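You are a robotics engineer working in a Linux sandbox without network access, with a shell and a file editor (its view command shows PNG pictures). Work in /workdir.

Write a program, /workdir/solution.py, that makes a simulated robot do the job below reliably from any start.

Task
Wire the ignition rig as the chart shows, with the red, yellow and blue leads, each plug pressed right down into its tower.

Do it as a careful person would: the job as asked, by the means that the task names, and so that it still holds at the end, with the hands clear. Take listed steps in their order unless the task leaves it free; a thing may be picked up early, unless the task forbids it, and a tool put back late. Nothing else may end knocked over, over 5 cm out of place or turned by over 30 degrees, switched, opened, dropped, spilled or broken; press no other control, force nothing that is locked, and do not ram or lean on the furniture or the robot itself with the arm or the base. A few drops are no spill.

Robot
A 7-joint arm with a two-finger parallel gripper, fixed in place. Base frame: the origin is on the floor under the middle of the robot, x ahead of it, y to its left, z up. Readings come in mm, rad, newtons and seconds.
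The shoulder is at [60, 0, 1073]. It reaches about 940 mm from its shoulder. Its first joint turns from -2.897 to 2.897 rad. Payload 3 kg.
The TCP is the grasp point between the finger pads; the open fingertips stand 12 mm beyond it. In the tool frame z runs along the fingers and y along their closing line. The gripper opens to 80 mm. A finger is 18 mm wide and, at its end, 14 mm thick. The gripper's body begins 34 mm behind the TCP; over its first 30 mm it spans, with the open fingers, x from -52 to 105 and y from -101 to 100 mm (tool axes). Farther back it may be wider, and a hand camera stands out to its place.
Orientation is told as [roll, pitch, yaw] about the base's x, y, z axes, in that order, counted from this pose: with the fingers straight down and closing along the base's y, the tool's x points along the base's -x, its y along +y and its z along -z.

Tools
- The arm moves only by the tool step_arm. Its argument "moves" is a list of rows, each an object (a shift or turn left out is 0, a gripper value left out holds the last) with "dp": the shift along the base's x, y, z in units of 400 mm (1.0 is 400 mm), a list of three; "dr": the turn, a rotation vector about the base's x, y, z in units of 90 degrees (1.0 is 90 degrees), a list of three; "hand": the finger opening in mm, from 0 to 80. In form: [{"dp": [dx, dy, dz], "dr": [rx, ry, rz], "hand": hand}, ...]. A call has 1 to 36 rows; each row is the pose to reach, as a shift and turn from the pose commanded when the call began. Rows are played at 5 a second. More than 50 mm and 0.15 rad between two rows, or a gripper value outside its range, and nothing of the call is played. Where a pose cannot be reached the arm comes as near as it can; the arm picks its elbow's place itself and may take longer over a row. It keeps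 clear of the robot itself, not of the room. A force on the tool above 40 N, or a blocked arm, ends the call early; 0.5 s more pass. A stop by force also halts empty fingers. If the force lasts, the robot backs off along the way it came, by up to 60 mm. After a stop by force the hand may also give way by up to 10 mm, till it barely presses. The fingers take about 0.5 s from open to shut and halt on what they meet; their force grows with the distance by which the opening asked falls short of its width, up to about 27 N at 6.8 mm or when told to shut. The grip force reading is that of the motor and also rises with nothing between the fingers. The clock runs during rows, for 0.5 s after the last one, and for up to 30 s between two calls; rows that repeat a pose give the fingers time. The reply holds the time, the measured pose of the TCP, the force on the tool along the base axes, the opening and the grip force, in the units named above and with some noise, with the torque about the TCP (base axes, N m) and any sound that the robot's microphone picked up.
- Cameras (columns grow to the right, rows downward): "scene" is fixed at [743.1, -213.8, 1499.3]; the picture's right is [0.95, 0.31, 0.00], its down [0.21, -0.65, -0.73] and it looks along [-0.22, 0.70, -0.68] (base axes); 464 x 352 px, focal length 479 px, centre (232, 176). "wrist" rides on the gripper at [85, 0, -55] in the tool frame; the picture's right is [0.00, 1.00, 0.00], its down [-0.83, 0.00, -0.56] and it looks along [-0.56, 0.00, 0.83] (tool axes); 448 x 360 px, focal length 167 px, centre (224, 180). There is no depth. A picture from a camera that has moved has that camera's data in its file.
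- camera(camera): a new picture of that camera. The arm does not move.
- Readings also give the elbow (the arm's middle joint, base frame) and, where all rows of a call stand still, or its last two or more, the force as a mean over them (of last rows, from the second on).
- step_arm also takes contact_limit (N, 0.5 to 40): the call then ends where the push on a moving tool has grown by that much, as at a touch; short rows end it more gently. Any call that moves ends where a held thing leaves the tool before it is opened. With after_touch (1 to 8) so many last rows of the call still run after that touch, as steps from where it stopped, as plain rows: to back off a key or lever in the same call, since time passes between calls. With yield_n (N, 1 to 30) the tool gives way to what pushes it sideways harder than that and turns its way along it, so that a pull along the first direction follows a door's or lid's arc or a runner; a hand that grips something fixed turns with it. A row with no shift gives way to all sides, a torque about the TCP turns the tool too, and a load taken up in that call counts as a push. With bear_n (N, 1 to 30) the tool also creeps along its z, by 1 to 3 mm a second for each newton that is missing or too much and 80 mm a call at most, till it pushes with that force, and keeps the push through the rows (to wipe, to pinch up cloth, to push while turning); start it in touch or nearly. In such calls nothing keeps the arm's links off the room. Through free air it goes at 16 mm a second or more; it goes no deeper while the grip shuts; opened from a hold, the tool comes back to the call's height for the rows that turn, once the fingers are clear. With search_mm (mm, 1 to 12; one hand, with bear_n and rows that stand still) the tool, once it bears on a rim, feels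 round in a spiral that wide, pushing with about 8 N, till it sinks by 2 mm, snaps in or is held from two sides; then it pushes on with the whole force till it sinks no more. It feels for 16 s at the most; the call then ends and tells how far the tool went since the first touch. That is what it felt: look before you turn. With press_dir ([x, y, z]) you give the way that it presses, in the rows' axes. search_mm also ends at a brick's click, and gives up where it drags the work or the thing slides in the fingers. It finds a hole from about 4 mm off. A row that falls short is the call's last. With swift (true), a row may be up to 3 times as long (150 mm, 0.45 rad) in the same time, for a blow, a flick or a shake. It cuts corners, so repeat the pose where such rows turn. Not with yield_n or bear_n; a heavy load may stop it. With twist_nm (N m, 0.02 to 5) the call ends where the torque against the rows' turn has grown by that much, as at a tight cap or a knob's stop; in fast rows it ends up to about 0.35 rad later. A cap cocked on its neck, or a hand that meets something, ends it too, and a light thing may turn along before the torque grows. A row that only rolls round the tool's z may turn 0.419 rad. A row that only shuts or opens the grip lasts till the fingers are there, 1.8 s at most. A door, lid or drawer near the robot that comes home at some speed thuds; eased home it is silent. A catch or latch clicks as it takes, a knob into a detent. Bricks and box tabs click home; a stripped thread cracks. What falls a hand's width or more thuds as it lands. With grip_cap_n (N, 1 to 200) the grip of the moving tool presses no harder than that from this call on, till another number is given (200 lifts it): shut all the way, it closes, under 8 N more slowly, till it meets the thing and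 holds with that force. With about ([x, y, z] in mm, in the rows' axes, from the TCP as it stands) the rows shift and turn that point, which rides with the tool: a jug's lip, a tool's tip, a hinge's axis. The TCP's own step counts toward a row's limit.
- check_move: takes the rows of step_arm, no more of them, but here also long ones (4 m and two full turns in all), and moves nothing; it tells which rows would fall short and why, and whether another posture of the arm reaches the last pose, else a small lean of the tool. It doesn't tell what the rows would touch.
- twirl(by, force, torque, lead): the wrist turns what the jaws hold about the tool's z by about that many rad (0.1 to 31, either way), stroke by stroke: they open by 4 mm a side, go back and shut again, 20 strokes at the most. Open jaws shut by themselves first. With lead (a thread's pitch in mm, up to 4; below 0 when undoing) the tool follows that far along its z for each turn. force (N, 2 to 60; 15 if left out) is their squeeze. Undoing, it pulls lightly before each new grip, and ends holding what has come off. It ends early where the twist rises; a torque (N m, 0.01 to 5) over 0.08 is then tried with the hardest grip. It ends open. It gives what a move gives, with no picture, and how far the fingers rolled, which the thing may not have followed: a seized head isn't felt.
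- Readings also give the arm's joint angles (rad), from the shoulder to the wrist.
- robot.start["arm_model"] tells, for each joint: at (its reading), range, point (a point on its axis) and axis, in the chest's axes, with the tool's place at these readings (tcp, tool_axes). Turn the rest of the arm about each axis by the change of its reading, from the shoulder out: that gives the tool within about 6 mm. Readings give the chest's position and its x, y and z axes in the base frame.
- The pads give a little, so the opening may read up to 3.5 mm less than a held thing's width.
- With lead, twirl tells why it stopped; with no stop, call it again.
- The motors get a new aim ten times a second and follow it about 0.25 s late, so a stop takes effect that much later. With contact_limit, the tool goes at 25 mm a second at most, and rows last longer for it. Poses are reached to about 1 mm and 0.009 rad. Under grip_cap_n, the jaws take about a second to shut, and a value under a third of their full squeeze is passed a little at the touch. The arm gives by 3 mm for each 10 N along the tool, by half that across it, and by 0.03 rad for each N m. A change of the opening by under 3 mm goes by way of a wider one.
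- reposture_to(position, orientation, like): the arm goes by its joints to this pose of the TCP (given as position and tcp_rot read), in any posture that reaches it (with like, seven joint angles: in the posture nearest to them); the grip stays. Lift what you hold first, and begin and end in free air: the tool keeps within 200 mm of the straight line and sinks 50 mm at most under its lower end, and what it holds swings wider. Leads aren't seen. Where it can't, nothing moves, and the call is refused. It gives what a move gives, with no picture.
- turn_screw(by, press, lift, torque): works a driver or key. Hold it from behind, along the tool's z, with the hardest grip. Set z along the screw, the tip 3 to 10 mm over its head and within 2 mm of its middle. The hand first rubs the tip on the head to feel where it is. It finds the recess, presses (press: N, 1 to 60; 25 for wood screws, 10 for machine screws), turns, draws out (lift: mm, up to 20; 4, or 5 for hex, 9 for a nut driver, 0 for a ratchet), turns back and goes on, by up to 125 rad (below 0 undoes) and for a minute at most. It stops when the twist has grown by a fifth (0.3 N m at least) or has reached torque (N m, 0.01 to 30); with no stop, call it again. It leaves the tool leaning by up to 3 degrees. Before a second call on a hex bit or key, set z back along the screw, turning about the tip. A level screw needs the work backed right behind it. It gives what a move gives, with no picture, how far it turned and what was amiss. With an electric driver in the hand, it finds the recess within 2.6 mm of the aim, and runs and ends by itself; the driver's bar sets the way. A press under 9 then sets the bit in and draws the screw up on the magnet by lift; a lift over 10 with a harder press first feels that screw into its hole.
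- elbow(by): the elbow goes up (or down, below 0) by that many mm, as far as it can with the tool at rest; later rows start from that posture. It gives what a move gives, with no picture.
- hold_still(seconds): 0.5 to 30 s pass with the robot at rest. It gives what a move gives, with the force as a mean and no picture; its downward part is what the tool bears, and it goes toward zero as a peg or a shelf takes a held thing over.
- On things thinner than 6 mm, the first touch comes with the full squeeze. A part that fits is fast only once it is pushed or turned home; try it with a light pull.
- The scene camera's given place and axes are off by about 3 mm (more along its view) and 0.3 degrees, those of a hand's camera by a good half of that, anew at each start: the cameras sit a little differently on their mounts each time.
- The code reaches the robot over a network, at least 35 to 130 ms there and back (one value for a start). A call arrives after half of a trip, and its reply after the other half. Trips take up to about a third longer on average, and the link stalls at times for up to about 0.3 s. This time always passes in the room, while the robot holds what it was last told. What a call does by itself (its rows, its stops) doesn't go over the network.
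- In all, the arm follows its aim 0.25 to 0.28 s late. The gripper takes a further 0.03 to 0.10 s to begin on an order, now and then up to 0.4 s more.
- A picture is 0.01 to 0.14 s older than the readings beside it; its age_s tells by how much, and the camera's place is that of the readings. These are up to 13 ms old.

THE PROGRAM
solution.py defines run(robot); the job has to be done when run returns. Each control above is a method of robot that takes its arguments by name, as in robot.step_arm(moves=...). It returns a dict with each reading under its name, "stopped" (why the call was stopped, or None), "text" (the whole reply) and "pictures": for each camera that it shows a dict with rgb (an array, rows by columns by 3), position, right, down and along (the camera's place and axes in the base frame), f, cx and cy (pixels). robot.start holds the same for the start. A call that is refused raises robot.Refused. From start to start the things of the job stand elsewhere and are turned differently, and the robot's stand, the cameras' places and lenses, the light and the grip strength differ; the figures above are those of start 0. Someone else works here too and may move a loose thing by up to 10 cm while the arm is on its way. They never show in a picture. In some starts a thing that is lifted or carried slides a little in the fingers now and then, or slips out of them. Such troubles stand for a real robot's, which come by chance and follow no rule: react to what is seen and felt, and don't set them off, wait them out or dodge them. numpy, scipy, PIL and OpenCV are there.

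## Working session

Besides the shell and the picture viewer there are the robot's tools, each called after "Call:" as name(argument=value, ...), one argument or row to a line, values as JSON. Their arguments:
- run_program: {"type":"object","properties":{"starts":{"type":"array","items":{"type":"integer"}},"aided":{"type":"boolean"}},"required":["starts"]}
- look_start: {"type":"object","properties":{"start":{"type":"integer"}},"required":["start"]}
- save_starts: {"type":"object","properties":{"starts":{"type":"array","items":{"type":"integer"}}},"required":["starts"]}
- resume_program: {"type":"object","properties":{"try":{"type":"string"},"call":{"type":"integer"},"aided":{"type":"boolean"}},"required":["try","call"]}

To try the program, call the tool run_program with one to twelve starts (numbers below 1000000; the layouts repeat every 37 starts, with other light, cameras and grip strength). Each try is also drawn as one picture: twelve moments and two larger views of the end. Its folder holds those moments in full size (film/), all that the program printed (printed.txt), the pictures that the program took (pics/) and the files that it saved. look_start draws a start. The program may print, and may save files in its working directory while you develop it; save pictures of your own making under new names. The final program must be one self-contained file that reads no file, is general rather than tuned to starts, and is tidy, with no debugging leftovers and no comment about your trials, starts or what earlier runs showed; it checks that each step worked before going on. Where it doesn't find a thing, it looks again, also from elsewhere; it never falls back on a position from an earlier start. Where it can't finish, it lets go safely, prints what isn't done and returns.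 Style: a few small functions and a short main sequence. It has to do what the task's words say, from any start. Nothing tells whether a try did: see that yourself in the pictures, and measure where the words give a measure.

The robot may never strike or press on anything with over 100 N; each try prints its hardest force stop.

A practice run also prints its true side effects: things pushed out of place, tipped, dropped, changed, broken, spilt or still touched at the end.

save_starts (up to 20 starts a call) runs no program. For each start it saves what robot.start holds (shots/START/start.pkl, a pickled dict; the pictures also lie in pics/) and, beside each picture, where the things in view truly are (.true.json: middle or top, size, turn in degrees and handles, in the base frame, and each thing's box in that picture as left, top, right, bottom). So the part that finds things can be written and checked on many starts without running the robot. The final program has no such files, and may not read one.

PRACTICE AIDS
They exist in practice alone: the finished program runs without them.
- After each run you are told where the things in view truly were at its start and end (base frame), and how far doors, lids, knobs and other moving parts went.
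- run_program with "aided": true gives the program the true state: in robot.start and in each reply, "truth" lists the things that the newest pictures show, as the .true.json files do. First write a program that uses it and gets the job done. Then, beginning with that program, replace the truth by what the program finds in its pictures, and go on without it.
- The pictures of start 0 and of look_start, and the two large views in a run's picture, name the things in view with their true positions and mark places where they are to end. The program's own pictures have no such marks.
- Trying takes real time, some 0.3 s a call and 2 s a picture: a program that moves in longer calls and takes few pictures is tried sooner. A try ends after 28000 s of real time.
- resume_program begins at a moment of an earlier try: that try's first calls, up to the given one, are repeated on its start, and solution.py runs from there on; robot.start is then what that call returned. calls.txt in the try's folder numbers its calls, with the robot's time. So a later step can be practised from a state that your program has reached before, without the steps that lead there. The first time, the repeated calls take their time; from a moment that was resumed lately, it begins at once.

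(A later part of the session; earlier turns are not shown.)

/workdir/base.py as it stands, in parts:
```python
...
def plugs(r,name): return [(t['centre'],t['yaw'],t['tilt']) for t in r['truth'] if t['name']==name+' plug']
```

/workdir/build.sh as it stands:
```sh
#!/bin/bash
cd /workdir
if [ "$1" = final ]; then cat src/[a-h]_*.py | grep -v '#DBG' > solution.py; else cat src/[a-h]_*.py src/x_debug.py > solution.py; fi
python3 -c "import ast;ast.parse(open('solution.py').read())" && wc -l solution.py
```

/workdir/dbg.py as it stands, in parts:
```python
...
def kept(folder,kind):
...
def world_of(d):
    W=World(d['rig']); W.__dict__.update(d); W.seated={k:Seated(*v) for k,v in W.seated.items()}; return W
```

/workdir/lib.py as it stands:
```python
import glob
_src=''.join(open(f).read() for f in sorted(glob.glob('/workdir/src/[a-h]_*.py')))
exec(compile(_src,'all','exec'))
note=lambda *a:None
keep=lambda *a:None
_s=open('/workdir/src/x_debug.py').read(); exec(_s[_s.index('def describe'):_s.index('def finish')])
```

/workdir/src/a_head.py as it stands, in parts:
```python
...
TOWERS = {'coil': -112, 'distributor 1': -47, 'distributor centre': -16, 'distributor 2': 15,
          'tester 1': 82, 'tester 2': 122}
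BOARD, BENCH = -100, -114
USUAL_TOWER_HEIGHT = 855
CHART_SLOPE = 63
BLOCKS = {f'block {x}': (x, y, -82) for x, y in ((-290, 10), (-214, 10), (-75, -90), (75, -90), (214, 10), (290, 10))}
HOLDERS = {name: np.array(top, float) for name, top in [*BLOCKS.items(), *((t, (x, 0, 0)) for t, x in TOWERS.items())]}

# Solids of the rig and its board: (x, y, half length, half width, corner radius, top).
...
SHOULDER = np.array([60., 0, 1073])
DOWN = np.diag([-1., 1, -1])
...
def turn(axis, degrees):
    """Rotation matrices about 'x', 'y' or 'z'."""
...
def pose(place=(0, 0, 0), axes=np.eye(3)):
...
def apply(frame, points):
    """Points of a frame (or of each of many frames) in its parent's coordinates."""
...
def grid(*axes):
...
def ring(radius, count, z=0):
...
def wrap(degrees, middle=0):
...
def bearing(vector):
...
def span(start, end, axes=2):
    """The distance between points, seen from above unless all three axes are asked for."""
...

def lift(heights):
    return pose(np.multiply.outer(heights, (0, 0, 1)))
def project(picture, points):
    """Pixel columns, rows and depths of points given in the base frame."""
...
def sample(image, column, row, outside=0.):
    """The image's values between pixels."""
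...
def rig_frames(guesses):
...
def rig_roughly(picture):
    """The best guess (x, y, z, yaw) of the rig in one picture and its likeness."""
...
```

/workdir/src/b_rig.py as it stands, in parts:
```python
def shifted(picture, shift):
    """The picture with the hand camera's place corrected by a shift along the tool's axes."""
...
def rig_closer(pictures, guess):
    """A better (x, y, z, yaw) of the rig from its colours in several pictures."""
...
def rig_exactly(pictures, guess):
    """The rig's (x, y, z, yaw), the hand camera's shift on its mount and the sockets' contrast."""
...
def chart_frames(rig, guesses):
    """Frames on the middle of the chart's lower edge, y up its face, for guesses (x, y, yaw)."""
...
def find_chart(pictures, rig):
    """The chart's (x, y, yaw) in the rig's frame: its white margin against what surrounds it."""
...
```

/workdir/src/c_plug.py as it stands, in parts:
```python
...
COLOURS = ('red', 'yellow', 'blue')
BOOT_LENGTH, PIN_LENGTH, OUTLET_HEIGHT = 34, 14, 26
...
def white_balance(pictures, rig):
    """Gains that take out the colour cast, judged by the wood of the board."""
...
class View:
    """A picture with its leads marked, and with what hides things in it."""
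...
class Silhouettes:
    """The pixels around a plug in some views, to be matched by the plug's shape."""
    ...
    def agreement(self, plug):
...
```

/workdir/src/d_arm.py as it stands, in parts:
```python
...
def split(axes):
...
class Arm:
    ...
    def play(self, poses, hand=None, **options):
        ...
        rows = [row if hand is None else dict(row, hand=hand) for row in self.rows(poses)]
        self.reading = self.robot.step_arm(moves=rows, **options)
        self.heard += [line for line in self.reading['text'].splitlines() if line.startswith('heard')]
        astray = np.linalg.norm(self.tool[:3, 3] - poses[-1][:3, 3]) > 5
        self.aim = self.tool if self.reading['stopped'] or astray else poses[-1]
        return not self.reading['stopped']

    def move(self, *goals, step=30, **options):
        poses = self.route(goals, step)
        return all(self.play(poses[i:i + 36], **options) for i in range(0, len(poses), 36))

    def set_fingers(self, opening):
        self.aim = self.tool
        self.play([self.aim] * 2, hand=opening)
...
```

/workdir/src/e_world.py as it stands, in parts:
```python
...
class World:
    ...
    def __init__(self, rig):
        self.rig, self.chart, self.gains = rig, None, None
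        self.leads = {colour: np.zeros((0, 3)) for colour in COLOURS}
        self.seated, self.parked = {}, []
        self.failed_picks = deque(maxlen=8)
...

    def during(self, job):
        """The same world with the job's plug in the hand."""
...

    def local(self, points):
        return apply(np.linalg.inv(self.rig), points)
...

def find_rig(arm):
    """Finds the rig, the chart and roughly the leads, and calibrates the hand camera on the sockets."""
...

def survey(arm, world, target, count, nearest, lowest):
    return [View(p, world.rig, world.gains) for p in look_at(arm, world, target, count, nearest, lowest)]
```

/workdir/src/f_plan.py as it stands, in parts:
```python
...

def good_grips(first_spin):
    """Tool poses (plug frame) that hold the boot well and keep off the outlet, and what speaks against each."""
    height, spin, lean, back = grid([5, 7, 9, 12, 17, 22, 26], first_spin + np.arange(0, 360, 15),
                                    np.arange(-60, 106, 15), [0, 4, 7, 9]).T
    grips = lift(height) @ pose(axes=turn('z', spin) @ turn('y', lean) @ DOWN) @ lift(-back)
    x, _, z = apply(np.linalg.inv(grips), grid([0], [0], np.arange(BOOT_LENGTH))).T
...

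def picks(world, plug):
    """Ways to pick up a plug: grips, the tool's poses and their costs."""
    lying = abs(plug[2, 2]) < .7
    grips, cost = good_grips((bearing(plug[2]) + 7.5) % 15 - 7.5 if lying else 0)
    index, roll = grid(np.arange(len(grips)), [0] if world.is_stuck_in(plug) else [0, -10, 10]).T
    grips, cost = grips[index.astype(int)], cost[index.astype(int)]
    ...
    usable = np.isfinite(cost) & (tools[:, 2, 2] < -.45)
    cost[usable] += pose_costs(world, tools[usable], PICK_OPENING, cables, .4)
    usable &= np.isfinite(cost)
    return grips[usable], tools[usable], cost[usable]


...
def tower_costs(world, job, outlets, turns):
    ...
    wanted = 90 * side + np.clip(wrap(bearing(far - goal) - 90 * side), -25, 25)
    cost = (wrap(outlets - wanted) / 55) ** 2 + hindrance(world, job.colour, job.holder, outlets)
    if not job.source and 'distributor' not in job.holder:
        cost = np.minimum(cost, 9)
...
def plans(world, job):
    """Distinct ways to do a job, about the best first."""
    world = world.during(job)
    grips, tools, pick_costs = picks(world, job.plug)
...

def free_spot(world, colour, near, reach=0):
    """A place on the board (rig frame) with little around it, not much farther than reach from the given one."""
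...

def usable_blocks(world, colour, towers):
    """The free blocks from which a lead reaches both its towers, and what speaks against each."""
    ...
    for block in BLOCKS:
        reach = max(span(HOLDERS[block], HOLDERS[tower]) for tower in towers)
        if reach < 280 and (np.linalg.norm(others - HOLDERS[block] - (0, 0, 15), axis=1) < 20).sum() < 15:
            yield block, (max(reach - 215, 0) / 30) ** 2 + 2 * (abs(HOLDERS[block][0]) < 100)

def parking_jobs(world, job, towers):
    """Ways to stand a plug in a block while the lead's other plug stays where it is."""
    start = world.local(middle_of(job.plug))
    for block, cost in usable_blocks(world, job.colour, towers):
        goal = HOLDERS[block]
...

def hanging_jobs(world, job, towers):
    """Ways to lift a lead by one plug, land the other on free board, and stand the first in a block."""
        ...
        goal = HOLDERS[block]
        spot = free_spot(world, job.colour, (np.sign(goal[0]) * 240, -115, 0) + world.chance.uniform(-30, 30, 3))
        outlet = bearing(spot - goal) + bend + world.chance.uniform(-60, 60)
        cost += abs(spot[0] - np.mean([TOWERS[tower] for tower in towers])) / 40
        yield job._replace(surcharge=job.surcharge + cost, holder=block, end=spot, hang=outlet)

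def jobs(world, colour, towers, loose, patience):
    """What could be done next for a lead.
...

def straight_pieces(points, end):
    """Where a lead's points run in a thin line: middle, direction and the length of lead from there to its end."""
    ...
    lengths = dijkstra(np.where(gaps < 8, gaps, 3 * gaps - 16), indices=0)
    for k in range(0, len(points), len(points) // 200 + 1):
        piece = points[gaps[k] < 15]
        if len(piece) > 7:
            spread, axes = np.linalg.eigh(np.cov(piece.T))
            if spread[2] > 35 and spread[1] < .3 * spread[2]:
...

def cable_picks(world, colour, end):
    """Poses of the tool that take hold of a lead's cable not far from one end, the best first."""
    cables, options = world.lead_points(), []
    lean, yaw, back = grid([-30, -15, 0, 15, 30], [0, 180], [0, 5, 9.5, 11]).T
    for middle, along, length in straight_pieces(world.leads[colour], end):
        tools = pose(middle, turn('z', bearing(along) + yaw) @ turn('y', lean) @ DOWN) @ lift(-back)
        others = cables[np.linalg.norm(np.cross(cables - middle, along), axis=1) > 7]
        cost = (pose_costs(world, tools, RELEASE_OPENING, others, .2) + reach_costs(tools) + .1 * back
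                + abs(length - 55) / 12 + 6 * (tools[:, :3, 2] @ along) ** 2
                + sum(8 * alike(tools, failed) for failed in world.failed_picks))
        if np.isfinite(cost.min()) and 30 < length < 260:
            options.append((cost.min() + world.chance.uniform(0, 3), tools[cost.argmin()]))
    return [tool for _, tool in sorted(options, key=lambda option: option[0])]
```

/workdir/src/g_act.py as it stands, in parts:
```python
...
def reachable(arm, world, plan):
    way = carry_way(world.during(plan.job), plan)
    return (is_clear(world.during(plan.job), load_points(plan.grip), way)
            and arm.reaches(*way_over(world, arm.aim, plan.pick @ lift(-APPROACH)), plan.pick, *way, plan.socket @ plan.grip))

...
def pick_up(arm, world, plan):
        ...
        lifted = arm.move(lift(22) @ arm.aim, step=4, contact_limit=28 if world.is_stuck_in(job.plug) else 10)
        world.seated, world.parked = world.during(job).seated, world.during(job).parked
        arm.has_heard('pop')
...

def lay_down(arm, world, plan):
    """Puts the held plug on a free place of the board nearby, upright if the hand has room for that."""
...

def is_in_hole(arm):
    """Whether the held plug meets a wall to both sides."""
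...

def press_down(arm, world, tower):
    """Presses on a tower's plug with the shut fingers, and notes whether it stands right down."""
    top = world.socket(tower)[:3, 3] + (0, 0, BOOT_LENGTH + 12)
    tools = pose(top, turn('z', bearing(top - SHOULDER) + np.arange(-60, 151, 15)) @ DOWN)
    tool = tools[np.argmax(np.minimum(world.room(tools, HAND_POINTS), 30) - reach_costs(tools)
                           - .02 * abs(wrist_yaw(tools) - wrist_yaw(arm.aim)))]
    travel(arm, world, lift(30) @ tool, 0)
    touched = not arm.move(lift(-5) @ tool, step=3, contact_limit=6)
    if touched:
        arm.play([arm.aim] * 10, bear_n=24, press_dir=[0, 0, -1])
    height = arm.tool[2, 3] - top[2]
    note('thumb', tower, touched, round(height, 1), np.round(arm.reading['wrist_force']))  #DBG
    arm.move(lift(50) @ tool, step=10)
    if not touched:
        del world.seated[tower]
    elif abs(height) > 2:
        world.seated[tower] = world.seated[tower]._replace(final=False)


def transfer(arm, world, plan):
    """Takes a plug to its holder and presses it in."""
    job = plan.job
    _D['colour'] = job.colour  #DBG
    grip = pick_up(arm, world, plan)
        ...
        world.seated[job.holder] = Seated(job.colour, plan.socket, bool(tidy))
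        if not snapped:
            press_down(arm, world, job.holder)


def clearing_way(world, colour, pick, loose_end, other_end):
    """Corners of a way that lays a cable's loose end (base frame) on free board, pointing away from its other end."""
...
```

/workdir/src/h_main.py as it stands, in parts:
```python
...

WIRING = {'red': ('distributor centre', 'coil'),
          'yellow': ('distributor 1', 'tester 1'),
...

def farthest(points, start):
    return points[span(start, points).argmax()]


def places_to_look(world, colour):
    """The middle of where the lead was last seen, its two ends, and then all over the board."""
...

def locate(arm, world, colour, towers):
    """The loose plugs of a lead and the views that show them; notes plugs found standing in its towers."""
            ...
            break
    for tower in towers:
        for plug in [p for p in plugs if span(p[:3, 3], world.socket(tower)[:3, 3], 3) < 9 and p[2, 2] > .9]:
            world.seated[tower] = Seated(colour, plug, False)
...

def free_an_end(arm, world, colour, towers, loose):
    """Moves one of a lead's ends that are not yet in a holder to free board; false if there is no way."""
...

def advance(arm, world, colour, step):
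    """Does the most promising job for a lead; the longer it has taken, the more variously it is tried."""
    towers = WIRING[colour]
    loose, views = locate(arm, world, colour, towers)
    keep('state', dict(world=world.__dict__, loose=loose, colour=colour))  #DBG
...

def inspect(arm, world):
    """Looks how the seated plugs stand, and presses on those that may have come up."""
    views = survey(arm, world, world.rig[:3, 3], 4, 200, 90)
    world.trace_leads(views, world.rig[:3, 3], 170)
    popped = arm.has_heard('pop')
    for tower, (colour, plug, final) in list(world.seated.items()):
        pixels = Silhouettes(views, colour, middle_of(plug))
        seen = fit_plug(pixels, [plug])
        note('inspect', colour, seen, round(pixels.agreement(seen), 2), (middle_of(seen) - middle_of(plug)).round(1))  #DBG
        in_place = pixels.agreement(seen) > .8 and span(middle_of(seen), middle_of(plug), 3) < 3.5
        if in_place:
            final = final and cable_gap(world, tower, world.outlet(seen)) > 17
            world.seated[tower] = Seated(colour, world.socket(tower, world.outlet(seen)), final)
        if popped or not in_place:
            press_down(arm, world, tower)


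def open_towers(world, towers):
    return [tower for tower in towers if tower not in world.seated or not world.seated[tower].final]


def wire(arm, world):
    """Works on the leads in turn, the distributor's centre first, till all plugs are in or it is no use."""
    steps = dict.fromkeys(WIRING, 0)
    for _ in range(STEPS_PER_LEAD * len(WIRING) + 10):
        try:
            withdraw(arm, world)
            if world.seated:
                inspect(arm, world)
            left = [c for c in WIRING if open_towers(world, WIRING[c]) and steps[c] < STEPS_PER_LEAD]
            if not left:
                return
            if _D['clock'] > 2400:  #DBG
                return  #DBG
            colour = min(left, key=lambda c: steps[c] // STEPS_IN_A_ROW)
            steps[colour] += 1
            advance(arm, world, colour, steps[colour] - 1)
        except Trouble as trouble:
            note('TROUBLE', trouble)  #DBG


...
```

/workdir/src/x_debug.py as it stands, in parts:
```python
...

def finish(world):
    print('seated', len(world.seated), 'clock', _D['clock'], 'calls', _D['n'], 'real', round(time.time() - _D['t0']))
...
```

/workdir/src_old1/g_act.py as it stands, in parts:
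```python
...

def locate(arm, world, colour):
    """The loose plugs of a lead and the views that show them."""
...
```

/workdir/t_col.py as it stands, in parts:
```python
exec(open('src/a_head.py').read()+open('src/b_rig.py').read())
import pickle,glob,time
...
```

View /workdir/v/a.png

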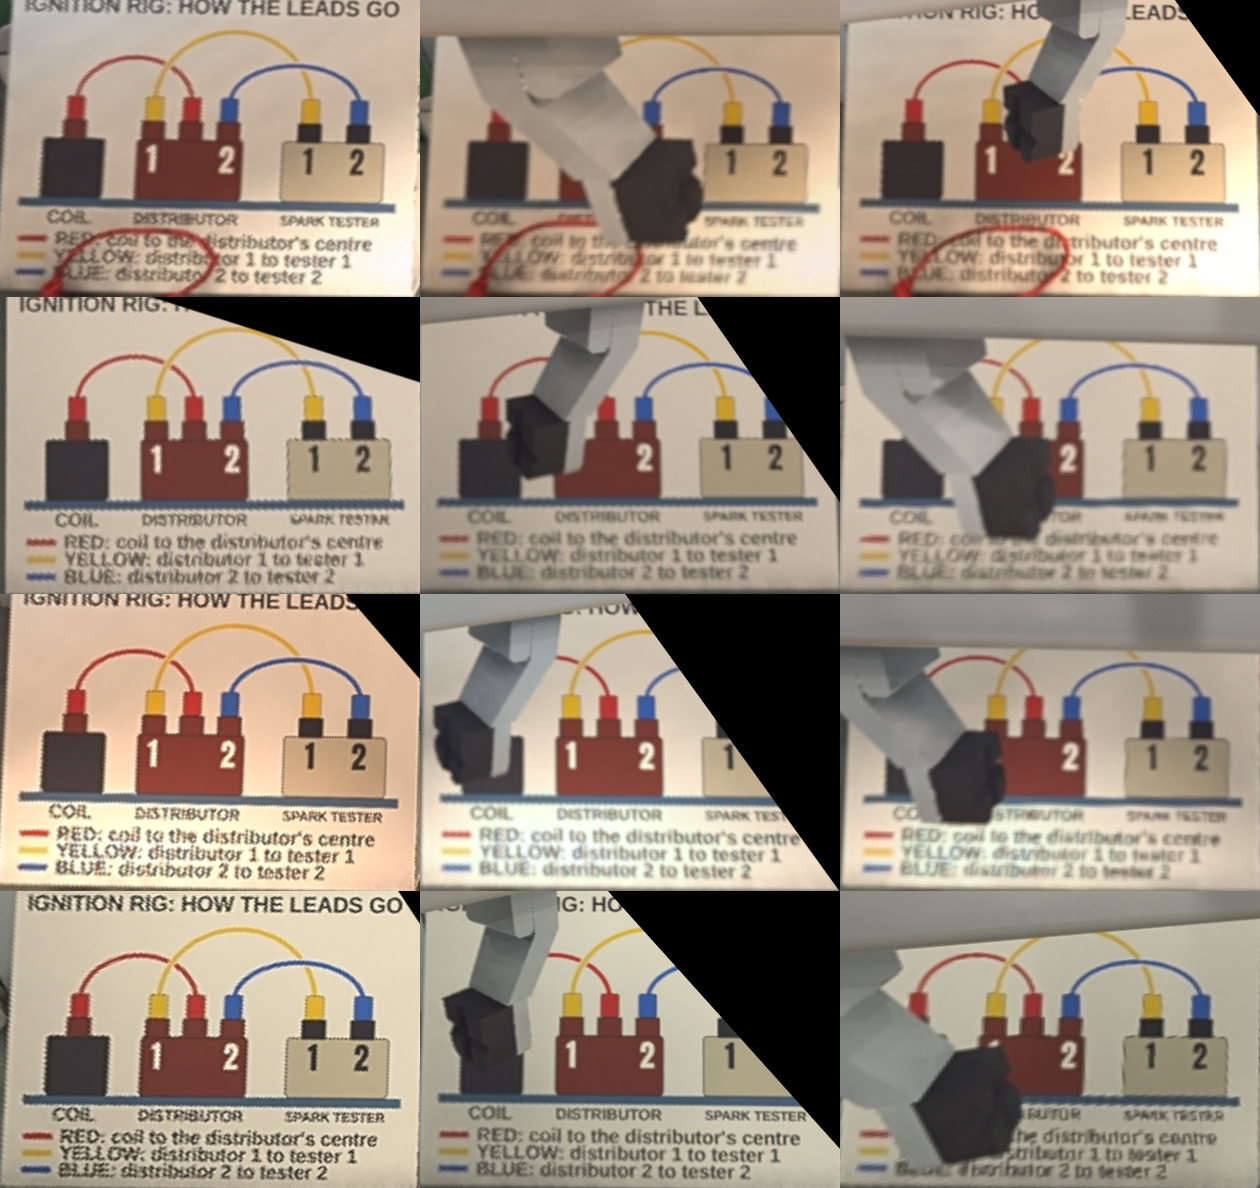

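```bash
cd /workdir; rm -rf src_old3; cp -r src src_old3; cat > ed.py <<'E'
def sub(f, old, new, count=1):
    f='/workdir/src/'+f; s=open(f).read()
    assert s.count(old)>=1 and (count==0 or s.count(old)==count), (f, s.count(old), old[:80])
    open(f,'w').write(s.replace(old,new))
def cut(f, start, end, new):
    """replace from the text start up to (not including) the text end (None: end of file)"""
    f='/workdir/src/'+f; s=open(f).read(); i=s.index(start); j=len(s) if end is None else s.index(end,i)
    open(f,'w').write(s[:i]+new+s[j:])
E
cat > e1.py <<'E'
from ed import *
sub('a_head.py',"((-290, 10), (-214, 10), (-75, -90), (75, -90), (214, 10), (290, 10))","((-296, 10), (-214, 10), (-75, -90), (75, -90), (214, 10), (296, 10))")
sub('a_head.py',"CHART_SLOPE = 63\n","CHART_SLOPE = 63\n# Where the chart draws the plug on each of the towers, from the middle of its lower edge.\nCHART_PLUGS = [(x, 185, 0) for x in (-133, -54, -17, 21, 102, 151)]\n")
# ---- arm
sub('d_arm.py',"""        self.reading = self.robot.step_arm(moves=rows, **options)
""","""        try:
            self.reading = self.robot.step_arm(moves=rows, **options)
        except self.robot.Refused as refusal:
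            note('REFUSED', refusal)  #DBG
            return False
""")
sub('d_arm.py',"""        poses = self.route(goals, step)
        return all(self.play(poses[i:i + 36], **options) for i in range(0, len(poses), 36))
""","""        poses = self.route(goals, step)
        while poses and self.play(poses[:36], **options):
            poses = self.route(poses[36:37], step) + poses[37:]
        return not poses
""")
# ---- world
sub('e_world.py',"self.rig, self.chart, self.gains = rig, None, None","self.rig, self.chart, self.gains, self.wiring = rig, None, None, None")
sub('e_world.py',"self.seated, self.parked = {}, []","self.seated, self.unpressed, self.parked = {}, set(), []")
cut('e_world.py',"    def during(self, job):","    def local(",'''    def without(self, plug):
        """The same world with this plug taken out of its holder."""
        world = copy.copy(self)
        world.seated = {name: other for name, other in self.seated.items() if span(other.plug[:3, 3], plug[:3, 3]) > 10}
        world.parked = [other for other in self.parked if span(other[:3, 3], plug[:3, 3]) > 10]
        return world

    def open_towers(self, towers):
        return [t for t in towers if t not in self.seated or t in self.unpressed or not self.seated[t].final]

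''')
cut('e_world.py',"def find_rig(arm):",None,'''def survey(arm, world, target, count, nearest, lowest):
    return [View(p, world.rig, world.gains) for p in look_at(arm, world, target, count, nearest, lowest)]


def sightings(arm):
    """Pictures that seem to show the rig, with its (x, y, z, yaw); the arm swings aside for more of them."""
    high = lift(80) @ arm.aim
    for swing in (0, 35, -35, 70, -70):
        if swing:
            arm.move(high, pose(axes=turn('z', swing)) @ high, contact_limit=8)
        for take in (lambda: arm.robot.camera(camera='scene')['pictures']['scene'], arm.picture):
            picture = take()
            guess, likeness = rig_roughly(picture)
            note('sighting', guess, round(likeness, 2))  #DBG
            if likeness > .55:
                yield picture, guess


def find_rig(arm):
    """Finds the rig, the chart and roughly the leads, and calibrates the hand camera on the sockets."""
    for first, guess in sightings(arm):
        world, far = World(rig_frames(guess)), [first]
        for x in sorted((-170, 170), key=lambda x: span(apply(world.rig, (x, 0, 0)), arm.aim[:3, 3])):
            far += look_at(arm, world, apply(world.rig, (x, -20, BOARD)), 1, 330, 170, 22)
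        guess = rig_closer(far, guess)
        world.rig = rig_frames(guess)
        world.chart = chart_frames(world.rig, find_chart(far, world.rig))
        close = look_at(arm, world, world.rig[:3, 3], 4, 135, 55, 18)
        guess, shift, contrast = rig_exactly(close, guess) if close else (guess, 0, 0)
        note('rig', guess.round(1), shift.round(1), round(contrast, 2))  #DBG
        if contrast > .4:
            world.rig, arm.camera_shift = rig_frames(guess), shift
            world.gains = white_balance(far[1:] + close, world.rig)
            views = [View(shifted(p, shift), world.rig, world.gains) for p in far[1:] + close]
            world.trace_leads(views, world.rig[:3, 3], 500, 2)
            world.wiring = read_chart(arm, world, views + [View(first, world.rig, world.gains)])
            return world
        withdraw(arm, world)
    raise Trouble('the rig was not found')


def read_chart(arm, world, views):
    """By colour, the two towers on which the chart draws that lead's plugs."""
    patches = np.array(CHART_PLUGS)[:, None] + grid(np.arange(-12, 13, 3), [-6, 0, 6], [0])
    for x in (0, -100, 100, None):
        shown = np.max([[sample(view.cover[colour], *project(view.picture, apply(world.chart, patches))[:2]).mean(1)
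                         for colour in COLOURS] for view in views], 0)
        note('chart', shown.round(1).tolist())  #DBG
        wiring = {colour: [tower for tower, share in zip(TOWERS, shares) if share > .25]
                  for colour, shares in zip(COLOURS, shown * (shown == shown.max(0)))}
        if all(len(towers) == 2 for towers in wiring.values()):
            return wiring
        if x is not None:
            views = views + survey(arm, world, apply(world.chart, (x, 185, 0)), 2, 260, 150)
    raise Trouble('the chart could not be read')
''')
# ---- plans
sub('f_plan.py',"def good_grips(first_spin):","def good_grips(first_spin, leans):")
sub('f_plan.py',"""    height, spin, lean, back = grid([5, 7, 9, 12, 17, 22, 26], first_spin + np.arange(0, 360, 15),
                                    np.arange(-60, 106, 15), [0, 4, 7, 9]).T
""","""    spins = first_spin + np.arange(0, 360, 15)
    height, spin, lean, back = grid([5, 7, 9, 12, 17, 22, 26], spins, leans, [0, 4, 7, 9]).T
""")
sub('f_plan.py',"def picks(world, plug):","def picks(world, plug, leans=range(-60, 106, 15)):")
sub('f_plan.py',"if lying else 0)\n","if lying else 0, leans)\n")
sub('f_plan.py',"""    cost[usable] += pose_costs(world, tools[usable], PICK_OPENING, cables, .4)
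    usable &= np.isfinite(cost)
""","""    cost[usable] += pose_costs(world, tools[usable], PICK_OPENING, cables, .4)
    usable &= np.isfinite(cost)
    usable[usable] = world.room(tools[usable], finger_points(16)) > -.5
""")
sub('f_plan.py',"""    cost = (wrap(outlets - wanted) / 55) ** 2 + hindrance(world, job.colour, job.holder, outlets)
""","""    cost = (wrap(outlets - wanted) / 55) ** 2 + 6 * (wrap(outlets) * side < 0)
    cost += hindrance(world, job.colour, job.holder, outlets)
""")
sub('f_plan.py',"world = world.during(job)","world = world.without(job.plug)")
cut('f_plan.py',"def free_spot(","def usable_blocks",'''def free_spot(world, colour, near, anchor):
    """A place on the board (rig frame) with little around it, near a given one and not too far from the anchor."""
    spots = grid(np.arange(-290, 291, 15), np.arange(-150, -70, 15), [BOARD + 15])
    others = world.local(world.lead_points(but=colour))
    things = np.vstack([others[others[:, 2] < -40], *BLOCKS.values(), grid(np.arange(-160, 161, 20), [-60], [BOARD])])
    room = np.minimum(cdist(spots[:, :2], things[:, :2]).min(1), 90) + world.chance.uniform(0, 15, len(spots))
    return spots[(room - .35 * span(spots, near) - 2 * np.maximum(span(spots, anchor) - 200, 0)).argmax()]


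''')
sub('f_plan.py',"def usable_blocks(world, colour, towers):","def usable_blocks(world, colour):")
sub('f_plan.py',"HOLDERS[tower]) for tower in towers)\n        if reach < 280","HOLDERS[tower]) for tower in world.wiring[colour])\n        if reach < 285")
sub('f_plan.py',"usable_blocks(world, job.colour, towers)","usable_blocks(world, job.colour)",2)
sub('f_plan.py',"def parking_jobs(world, job, towers):","def parking_jobs(world, job):")
sub('f_plan.py',"def hanging_jobs(world, job, towers):","def hanging_jobs(world, job):")
sub('f_plan.py',"+ world.chance.uniform(-30, 30, 3))","+ world.chance.uniform(-30, 30, 3), goal)")
sub('f_plan.py',"[TOWERS[tower] for tower in towers])) / 40","[TOWERS[tower] for tower in world.wiring[job.colour]])) / 40")
cut('f_plan.py',"def jobs(","def straight_pieces",'''def jobs(world, colour, loose, patience):
    """What could be done next for a lead.

    A loose plug topples when the other is lifted, so one of them is first parked in a block. The tower
    farther from that block comes first, as the lead then keeps its shape. A plug that lies too flat for
    the crowded distributor is stood upright in the lead's outer tower on its way there.
    """
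    inner, outer = towers = sorted(world.wiring[colour], key=lambda tower: 'distributor' not in tower)
    ends = [(None, plug) for plug in loose] + [(t, world.seated[t].plug) for t in towers if t in world.seated]
    for source, plug in ends:
        held_in, other = next((end for end in ends if end[1] is not plug), (None, None))
        lead = np.vstack([world.leads[colour], plug[:3, 3]])
        end = farthest(lead, plug[:3, 3]) if other is None else apply(other, (80 * bool(held_in), 0, 0))
        job = Job(0, colour, plug, source, inner, world.local(end), None)
        stuck = bool(source) or world.is_stuck_in(plug)
        if held_in:
            if not source or not world.seated[source].final:
                yield job._replace(holder=outer if held_in == inner else inner)
            if held_in == outer and not stuck:
                yield from parking_jobs(world, job._replace(surcharge=4))
        elif other is None or not world.is_stuck_in(other):
            yield from hanging_jobs(world, job._replace(surcharge=patience + 10 * (source == inner)))
            if not stuck:
                yield from parking_jobs(world, job)
                yield job._replace(surcharge=20, holder=outer)
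            if source != inner and not (stuck and not source):
                yield job._replace(surcharge=16)
        elif not source:
            for surcharge, tower in zip((8, 0), sorted(towers, key=lambda tower: span(HOLDERS[tower], job.end))):
                yield job._replace(surcharge=surcharge, holder=tower)
        elif source != inner or not world.seated[source].final:
            yield job


''')
cut('f_plan.py',"def cable_picks(",None,'''def cable_picks(world, colour, end):
    """Poses of the tool that take hold of a lead's cable not far from one end, and their costs."""
    cables, found, costs = world.lead_points(), [np.zeros((0, 4, 4))], [[]]
    side, skew, lean, roll, back = grid([0, 180], [0, -20, 20, -38, 38], range(-40, 41, 20), [0, -15, 15], [0, 6, 10.5]).T
    for middle, along, length in straight_pieces(world.leads[colour], end):
        axes = turn('z', bearing(along) + side + skew) @ turn('y', lean) @ turn('x', roll) @ DOWN
        tools = pose(middle, axes) @ lift(-back)
        others = cables[np.linalg.norm(np.cross(cables - middle, along), axis=1) > 7]
        cost = (pose_costs(world, tools, PICK_OPENING, others, .2) + reach_costs(tools) + (skew / 22) ** 2
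                + .1 * (back + abs(roll) + length) + 8 * (tools[:, :3, 2] @ along) ** 2
                + sum(8 * alike(tools, failed) for failed in world.failed_picks))
        best = np.argsort(cost)[:30]
        found.append(tools[best])
        costs.append(cost[best] + world.chance.uniform(0, 3))
    return np.concatenate(found), np.concatenate(costs)


def layings(world, colour, tools, costs, plug, anchor):
    """Distinct pairs of one of these holds on a lead's end and a pose that takes it over free board, the best first.

    The plug is turned as upright as the hand allows, and the lead swings about its anchor (rig frame).
    """
    outer = max((TOWERS[tower] for tower in world.wiring[colour]), key=abs)
    spot = free_spot(world, colour, (outer + world.chance.uniform(-150, 150), -140, 0), anchor)
    swing = wrap(bearing(anchor - spot) - bearing(anchor - world.local(plug[:3, 3]))) + world.chance.uniform(-50, 50)
    yaw, lean, roll = grid(range(0, 360, 15), range(-45, 46, 15), [0, -15, 15]).T
    goals = pose(apply(world.rig, spot + (0, 0, 25)), turn('z', yaw) @ turn('y', lean) @ turn('x', roll) @ DOWN)
    best = np.argsort(costs)[:min(np.isfinite(costs).sum(), 1500)]
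    tools, held = tools[best], np.linalg.inv(tools[best]) @ plug
    total = (costs[best, None] + reach_costs(goals) + shortfall(world.room(goals, HAND_POINTS), 10, 2)
             - 10 * held[:, :3, 2] @ goals[:, 2, :3].T + 8 * (held[:, :3, 0] @ goals[:, 2, :3].T) ** 2
             + ((wrist_yaw(goals) - wrist_yaw(tools)[:, None] - swing) / 50) ** 2)
    given = []
    for i in np.argsort(total.min(1)):
        if np.isfinite(total[i].min()) and not any(alike(tools[i], other) for other in given):
            given.append(tools[i])
            goal = goals[total[i].argmin()]
            yield tools[i], pose(np.clip(goal[:3, :3] @ -held[i, :3, 3], -50, 50) * (1, 1, 0)) @ goal
''')
sub('f_plan.py',"""    for k in range(0, len(points), len(points) // 200 + 1):
        piece = points[gaps[k] < 15]
        if len(piece) > 7:
""","""    for k in range(0, len(points), len(points) // 150 + 1):
        piece = points[gaps[k] < 15]
        if len(piece) > 7 and 30 < lengths[k] < 260:
""")
sub('a_head.py',"def lift(heights):","def farthest(points, start):\n    return points[span(start, points).argmax()]\n\n\ndef lift(heights):")
# ---- acting
sub('g_act.py',"""    way = carry_way(world.during(plan.job), plan)
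    return (is_clear(world.during(plan.job), load_points(plan.grip), way)
""","""    way = carry_way(world.without(plan.job.plug), plan)
    return (is_clear(world.without(plan.job.plug), load_points(plan.grip), way)
""")
sub('g_act.py',"world.seated, world.parked = world.during(job).seated, world.during(job).parked","world.seated, world.parked = world.without(job.plug).seated, world.without(job.plug).parked")
cut('g_act.py',"def lay_down(","def is_in_hole",'''def laying_way(world, colour, start, goal, plug):
    """Corners of a way that takes a held end of a lead over the rig and the other leads, down to the board."""
    grip = np.linalg.inv(plug) @ start
    dangle = min(span(start[:3, 3], middle_of(plug), 3) + 25, 120)
    others = np.vstack([world.lead_points(but=colour), apply(world.rig, (0, 0, BENCH))])
    beneath = cdist(others[:, :2], np.linspace(start[:2, 3], goal[:2, 3])).min(1) < 40
    lowest = others[beneath, 2].max(initial=start[2, 3] + 30 - dangle) + dangle
    load = np.vstack([finger_points(16), ring(dangle / 2, 8, dangle / 2), (0, 0, dangle)])
    corners = raised(world, load, [start, goal], lowest)
    return [*corners, lowered(world, load_points(grip) if dangle < 100 else finger_points(16), corners[-1])]


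def put_down(arm, world, way):
    """Carries what the fingers hold along a way, or as far as it comes, and lets go low down."""
    if not (way and arm.move(*way, step=15, contact_limit=12)):
        arm.move(lowered(world, finger_points(PICK_OPENING), arm.aim), step=15, contact_limit=4)
    let_go(arm)


def lay_down(arm, world, job, grip):
    """Puts the held plug on a free place of the board."""
    plug, way = arm.aim @ np.linalg.inv(grip), []
    if not holds_boot(arm):
        return let_go(arm)
    for start, goal in layings(world, job.colour, arm.aim[None], np.zeros(1), plug, job.end):
        way = laying_way(world, job.colour, start, goal, plug)
    put_down(arm, world, way)


''')
cut('g_act.py',"def press_down(","def transfer",'''def press_down(arm, world, tower):
    """Presses on a tower's plug with the shut fingers, and notes whether it stands right down."""
    top = world.socket(tower)[:3, 3] + (0, 0, BOOT_LENGTH + 12)
    tools = pose(top, turn('z', bearing(top - SHOULDER) + np.arange(-60, 151, 15)) @ DOWN)
    tool = tools[np.argmax(np.minimum(world.room(tools, HAND_POINTS), 30) - reach_costs(tools)
                           - .02 * abs(wrist_yaw(tools) - wrist_yaw(arm.aim)))]
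    travel(arm, world, lift(30) @ tool, 0)
    if not arm.is_at(lift(30) @ tool):
        raise Trouble('the arm fell short of the plug')
    touched = not arm.move(lift(-5) @ tool, step=3, contact_limit=6)
    if touched:
        arm.play([arm.aim] * 10, bear_n=24, press_dir=[0, 0, -1])
    height = arm.tool[2, 3] - top[2]
    note('thumb', tower, touched, round(height, 1), np.round(arm.reading['wrist_force']))  #DBG
    arm.move(lift(50) @ tool, step=10)
    world.unpressed.discard(tower)
    if not touched:
        del world.seated[tower]
    elif abs(height) > 2:
        world.seated[tower] = world.seated[tower]._replace(final=False)


''')
sub('g_act.py',"lay_down(arm, world, plan)","lay_down(arm, world, job, grip)")
sub('g_act.py',"        if not snapped:\n            press_down","        if not snapped:\n            world.unpressed.add(job.holder)\n            press_down")
cut('g_act.py',"def clearing_way(",None,'''def pull_clear(arm, world, colour, end, anchor):
    """Takes a badly placed end of a lead by its plug or its cable to free board; false if there is no way."""
    views = survey(arm, world, middle_of(end), 5, 190, -30)
    world.trace_leads(views, middle_of(end), 150)
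    pixels, rest = Silhouettes(views, colour, middle_of(end)), world.without(end)
    plug = fit_plug(pixels, [end])
    holds = [cable_picks(rest, colour, middle_of(end))]
    if pixels.agreement(plug) > .85:
        end = plug
        holds.append(picks(rest, plug, range(-180, 180, 15))[1:])
    for pick, goal in islice(layings(rest, colour, *map(np.concatenate, zip(*holds)), end, anchor), 15):
        way = laying_way(rest, colour, pick, goal, end)
        if arm.reaches(*way_over(world, arm.aim, pick @ lift(-APPROACH)), pick, *way):
            note('clear', colour, describe_laying(world, end, pick, way))  #DBG
            approach(arm, world, pick, PICK_OPENING)
            grasp(arm, pick)
            if not 1 < arm.reading['gripper_width'] < 22:
                let_go(arm)
                raise Trouble('the lead is not between the fingers')
            put_down(arm, rest, way)
            world.leads[colour] = np.linspace(way[-1][:3, 3], apply(world.rig, anchor), 100)
            return True
    return False
''')
# ---- main
cut('h_main.py',"WIRING = {","def places_to_look","STEPS_IN_A_ROW, STEPS_PER_LEAD = 15, 40\n\n\n")
sub('h_main.py',"def locate(arm, world, colour, towers):","def locate(arm, world, colour):")
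sub('h_main.py',"for tower in towers)\n    plugs, views","for tower in world.wiring[colour])\n    plugs, views")
sub('h_main.py',"    for tower in towers:\n        for plug in [p","    for tower in world.wiring[colour]:\n        for plug in [p")
cut('h_main.py',"def free_an_end(","def advance",'''def free_an_end(arm, world, colour, loose):
    """Moves one of a lead's ends that are not yet in a tower to free board; false if there is no way."""
    held = [world.seated[tower].plug for tower in world.wiring[colour] if tower in world.seated]
    ends = sorted(loose, key=lambda plug: world.is_stuck_in(plug) + 1.3 * world.chance.random()) + held
    while len(ends) < 2 and len(world.leads[colour]):
        ends.insert(0, pose(farthest(world.leads[colour], (ends + [world.rig])[0][:3, 3]) - (0, 0, BOOT_LENGTH / 2)))
    return len(held) < 2 == len(ends) and pull_clear(arm, world, colour, ends[0], world.local(middle_of(ends[1])))


''')
sub('h_main.py',"    towers = WIRING[colour]\n    loose, views = locate(arm, world, colour, towers)","    loose, views = locate(arm, world, colour)")
sub('h_main.py',"jobs(world, colour, towers, loose, patience)","jobs(world, colour, loose, patience)")
sub('h_main.py',"free_an_end(arm, world, colour, towers, loose)","free_an_end(arm, world, colour, loose)")
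cut('h_main.py',"def inspect(",None,'''def inspect(arm, world):
    """Looks how the seated plugs stand, and presses on those that may have come up."""
    views = survey(arm, world, world.rig[:3, 3], 4, 200, 90)
    world.trace_leads(views, world.rig[:3, 3], 170)
    if arm.has_heard('pop'):
        world.unpressed.update(world.seated)
    for tower, (colour, plug, final) in list(world.seated.items()):
        pixels = Silhouettes(views, colour, middle_of(plug))
        seen = fit_plug(pixels, [plug])
        note('inspect', colour, seen, round(pixels.agreement(seen), 2), (middle_of(seen) - middle_of(plug)).round(1))  #DBG
        if pixels.agreement(seen) > .8 and span(middle_of(seen), middle_of(plug), 3) < 3.5:
            final = final and cable_gap(world, tower, world.outlet(seen)) > 17
            world.seated[tower] = Seated(colour, world.socket(tower, world.outlet(seen)), final)
        else:
            world.unpressed.add(tower)
    for tower in world.unpressed.intersection(world.seated):
        press_down(arm, world, tower)


def wire(arm, world):
    """Works on the leads in turn till all plugs are in or it is no use."""
    steps = dict.fromkeys(COLOURS, 0)
    for _ in range(STEPS_PER_LEAD * len(COLOURS) + 10):
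        try:
            withdraw(arm, world)
            if world.seated:
                inspect(arm, world)
            left = [c for c in COLOURS if world.open_towers(world.wiring[c]) and steps[c] < STEPS_PER_LEAD]
            if not left:
                return
            if _D['clock'] > 4000:  #DBG
                return  #DBG
            colour = min(left, key=lambda c: steps[c] // STEPS_IN_A_ROW)
            steps[colour] += 1
            advance(arm, world, colour, steps[colour] - 1)
        except Trouble as trouble:
            note('TROUBLE', trouble)  #DBG
            print(f'Trying again: {trouble}.')


def run(robot):
    robot = watched(robot)  #DBG
    arm = Arm(robot)
    try:
        world = find_rig(arm)
        wire(arm, world)
        for tower in world.open_towers(TOWERS):
            print(f'Not done: the plug for {tower} is not seated.')
        withdraw(arm, world)
    except Trouble as trouble:
        print(f'Not done: {trouble}.')
    finish(world)  #DBG
''')
sub('x_debug.py',"def finish(world):",'''def describe_laying(world, plug, pick, way):
    tilt = lambda p: round(np.degrees(np.arccos(np.clip(p[2, 2], -1, 1))))
    laid = way[-1] @ np.linalg.inv(pick) @ plug
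    at = lambda p: tuple(int(x) for x in world.local(p).round())
    return (f"{at(middle_of(plug))} held {span(pick[:3, 3], middle_of(plug), 3):.0f} off -> {at(middle_of(laid))} over {at(way[1][:3, 3])[2]} "
            f"tilt {tilt(plug)}->{tilt(laid)} lean {180 - tilt(pick)}->{180 - tilt(way[-1])} turn {wrist_yaw(way[-1]) - wrist_yaw(pick):.0f}")


def finish(world):''')
E
python3 e1.py && ./build.sh && cat > t_chart.py <<'E'
from t_sat import *
class A: pass
for run in sorted(glob.glob('runs/01[45]_start*')):
    W=world_of(kept(run,'state')[0][1]['world'])
    scene=load(sorted(glob.glob(run+'/pics/*_scene.png'))[-1]); P=sorted(pics_by_call(run))
    V=[View(p,W.rig,W.gains) for p in views_of(run,P[:6])+[scene]]
    patches = np.array(CHART_PLUGS)[:, None] + grid(np.arange(-12, 13, 3), [-6, 0, 6], [0])
    sh=np.max([[sample(v.cover[c], *project(v.picture, apply(W.chart, patches))[:2]).mean(1) for c in COLOURS] for v in V],0)
    k=[0,1,0,2,1,2]; right=sh[k,range(6)].copy(); sh[k,range(6)]=0
    print(run[5:],right,sh.max().round(2))
E
python3 t_chart.py
```

```text
1552 solution.py
014_start1 [0.65 0.63 0.66 0.64 0.64 0.65] 0.0
014_start11 [0.63 0.59 0.64 0.63 0.67 0.62] 0.0
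014_start16 [0.68 0.67 0.69 0.67 0.67 0.67] 0.0
014_start20 [0.62 0.64 0.66 0.65 0.65 0.64] 0.0
014_start22 [0.59 0.58 0.59 0.6  0.62 0.65] 0.0
014_start24 [0.66 0.66 0.66 0.67 0.65 0.66] 0.0
014_start27 [0.63 0.61 0.66 0.64 0.65 0.67] 0.0
014_start3 [0.62 0.61 0.64 0.63 0.63 0.64] 0.0
014_start8 [0.62 0.63 0.67 0.65 0.64 0.62] 0.0
014_start9 [0.59 0.54 0.55 0.6  0.62 0.63] 0.0
015_start0 [0.62 0.61 0.63 0.62 0.63 0.64] 0.0
015_start10 [0.64 0.63 0.66 0.64 0.63 0.64] 0.0
015_start12 [0.64 0.6  0.66 0.65 0.65 0.67] 0.0
015_start13 [0.64 0.63 0.67 0.65 0.66 0.63] 0.0
015_start14 [0.62 0.63 0.66 0.59 0.59 0.62] 0.0
015_start19 [0.63 0.6  0.63 0.62 0.63 0.65] 0.0
015_start24 [0.66 0.66 0.66 0.67 0.65 0.66] 0.0
015_start26 [0.62 0.61 0.64 0.62 0.55 0.58] 0.0
015_start3 [0.62 0.59 0.64 0.62 0.62 0.64] 0.0
015_start6 [0.61 0.55 0.56 0.56 0.58 0.61] 0.0
015_start7 [0.63 0.61 0.65 0.63 0.62 0.64] 0.0
015_start8 [0.62 0.64 0.67 0.65 0.64 0.62] 0.0
```

```bash
cd /workdir; sed -i "s/W.seated.items()}; return W/W.seated.items()}; W.wiring={'red':['coil','distributor centre'],'yellow':['distributor 1','tester 1'],'blue':['distributor 2','tester 2']}; return W/" dbg.py; cat > t_clear.py <<'E'
from t_sat import *
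import time
for a in sys.argv[2:]:
    s,n=map(int,a.split(':')); run=f'runs/{sys.argv[1]}_start{s}'
    k,d,tr=[x for x in kept(run,'state') if x[0]<=n][-1]; W=world_of(d['world']); c=d['colour']
    held=[W.seated[t].plug for t in W.wiring[c] if t in W.seated]; ends=list(d['loose'])+held
    V=[View(p,W.rig,W.gains) for p in views_of(run,sorted(c for c in pics_by_call(run) if c<=k+16)[-5:])]
    for i,end in enumerate(d['loose']):
        t=time.time(); W.trace_leads(V,middle_of(end),150); rest=W.without(end); anchor=W.local(middle_of(ends[1-i]))
        H=[cable_picks(rest,c,middle_of(end)),picks(rest,end,range(-180,180,15))[1:]]
        print(s,k,c,'anchor',anchor.round(),[(np.isfinite(h[1]).sum().item(),round(h[1].min(initial=99).item(),1)) for h in H],round(time.time()-t))
        for pick,goal in islice(layings(rest,c,*map(np.concatenate,zip(*H)),end,anchor),2):
            way=laying_way(rest,c,pick,goal,end); print('     ',describe_laying(W,end,pick,way),strain(np.array(way)).round(1),round(W.local(way[-1][:3,3])[2]))
E
python3 t_clear.py 015 0:34 10:371 10:470 10:799 6:246 6:298 6:361 7:527
```

```text
0 34 red anchor [-212.   45.  -89.] [(44, 17.8), (0, 99.0)] 4
      (-241, 110, -104) held 61 off -> (-256, -147, -65) over 19 tilt 81->48 lean 0->33 turn 165 [0.6 0.7 0.8] -77
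      (-241, 110, -104) held 64 off -> (-243, -140, -83) over 92 tilt 81->104 lean 42->15 turn 171 [0. 0. 0.] -56
0 34 red anchor [-241.  110. -104.] [(5, 16.3), (0, 99.0)] 4
      (-212, 45, -89) held 23 off -> (-270, -80, -77) over 5 tilt 77->55 lean 20->47 turn -31 [0.1 0.  0. ] -65
      (-212, 45, -89) held 86 off -> (-287, -98, -120) over 129 tilt 77->78 lean 42->47 turn -41 [0. 0. 0.] -77
10 346 blue anchor [184. 105. -82.] [(97, 9.6), (1, 24.7)] 4
      (242, 102, -86) held 31 off -> (252, -71, -65) over -34 tilt 30->16 lean 20->21 turn -100 [0.3 0.  0. ] -50
      (242, 102, -86) held 31 off -> (251, -71, -49) over -14 tilt 30->16 lean 20->21 turn -85 [0.1 0.  0. ] -34
10 346 blue anchor [242. 102. -86.] [(124, 11.9), (0, 99.0)] 3
      (184, 105, -82) held 51 off -> (248, -89, -65) over -10 tilt 3->8 lean 20->15 turn 67 [0.2 0.  0. ] -52
      (184, 105, -82) held 41 off -> (248, -91, -65) over -8 tilt 3->8 lean 25->21 turn 64 [0.5 0.  0. ] -48
10 455 blue anchor [155.  88. -99.] [(390, 8.6), (28, 13.7)] 3
      (327, -13, -92) held 47 off -> (259, -81, -29) over -15 tilt 91->51 lean 0->47 turn -55 [0.2 0.  0. ] -39
      (327, -13, -92) held 47 off -> (262, -81, 19) over 25 tilt 91->60 lean 0->33 turn -57 [0.2 0.  0. ] 17
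10 455 blue anchor [327. -13. -92.] [(1, 24.7), (0, 99.0)] 2
      (155, 88, -99) held 85 off -> (156, -138, -95) over 95 tilt 69->66 lean 42->47 turn 37 [0.8 0.  0. ] -77
10 783 blue anchor [15.  0. 17.] [(302, 20.1), (0, 99.0)] 7
      (159, 133, -104) held 59 off -> (158, -153, -71) over 102 tilt 92->41 lean 15->47 turn -8 [0.7 0.  0. ] -60
      (159, 133, -104) held 102 off -> (177, -132, -96) over 156 tilt 92->41 lean 15->47 turn -6 [0.7 0.  0. ] -78
6 246 yellow anchor [-47.   0.  17.] [(555, 13.1), (0, 99.0)] 7
      (7, -82, -90) held 26 off -> (9, -133, -87) over 7 tilt 95->83 lean 40->47 turn -44 [0.4 0.  0. ] -69
      (7, -82, -90) held 114 off -> (-24, -143, -121) over 75 tilt 95->58 lean 0->47 turn -25 [0. 0. 0.] -77
6 298 yellow anchor [-47.   0.  17.] [(420, 4.7), (0, 99.0)] 3
      (-4, -236, -101) held 40 off -> (88, -146, -66) over -12 tilt 69->19 lean 40->21 turn 15 [0.  0.1 0.1] -56
      (-4, -236, -101) held 42 off -> (88, -146, -67) over -8 tilt 69->19 lean 40->21 turn 15 [0. 0. 0.] -52
6 361 yellow anchor [-47.   0.  17.] [(990, 5.9), (3804, 9.9)] 7
      (-184, -166, -80) held 12 off -> (11, -144, -66) over -39 tilt 167->89 lean 33->47 turn 69 [0. 0. 0.] -67
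      (-184, -166, -80) held 12 off -> (12, -151, -76) over -29 tilt 167->89 lean 37->47 turn 64 [0.2 0.  0. ] -77
7 511 yellow anchor [-47.   0.  17.] [(990, 8.5), (2, 47.6)] 5
      (78, -89, -63) held 25 off -> (28, -150, -66) over -23 tilt 6->10 lean 20->15 turn -62 [0. 0. 0.] -65
      (78, -89, -63) held 25 off -> (28, -150, -66) over -23 tilt 6->10 lean 20->15 turn -62 [0.  0.2 0.2] -65
```

```bash
cd /workdir; cat > e2.py <<'E'
from ed import *
sub('f_plan.py',"""            yield tools[i], pose(np.clip(goal[:3, :3] @ -held[i, :3, 3], -50, 50) * (1, 1, 0)) @ goal
""","""            centred = pose(np.clip(goal[:3, :3] @ -held[i, :3, 3], -50, 50) * (1, 1, 0)) @ goal
            yield tools[i], centred if world.room(centred, HAND_POINTS) > 2 else goal
""")
E
python3 e2.py && ./build.sh && python3 t_clear.py 015 10:470
```

```text
1553 solution.py
10 455 blue anchor [155.  88. -99.] [(390, 8.6), (28, 13.7)] 3
      (327, -13, -92) held 47 off -> (273, -129, -67) over -15 tilt 91->51 lean 0->47 turn -55 [0.2 0.  0. ] -77
      (327, -13, -92) held 47 off -> (275, -130, -75) over -15 tilt 91->60 lean 0->33 turn -57 [0.2 0.  0. ] -77
10 455 blue anchor [327. -13. -92.] [(1, 24.7), (0, 99.0)] 2
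      (155, 88, -99) held 85 off -> (156, -138, -95) over 95 tilt 69->66 lean 42->47 turn 37 [0.8 0.  0. ] -77
```

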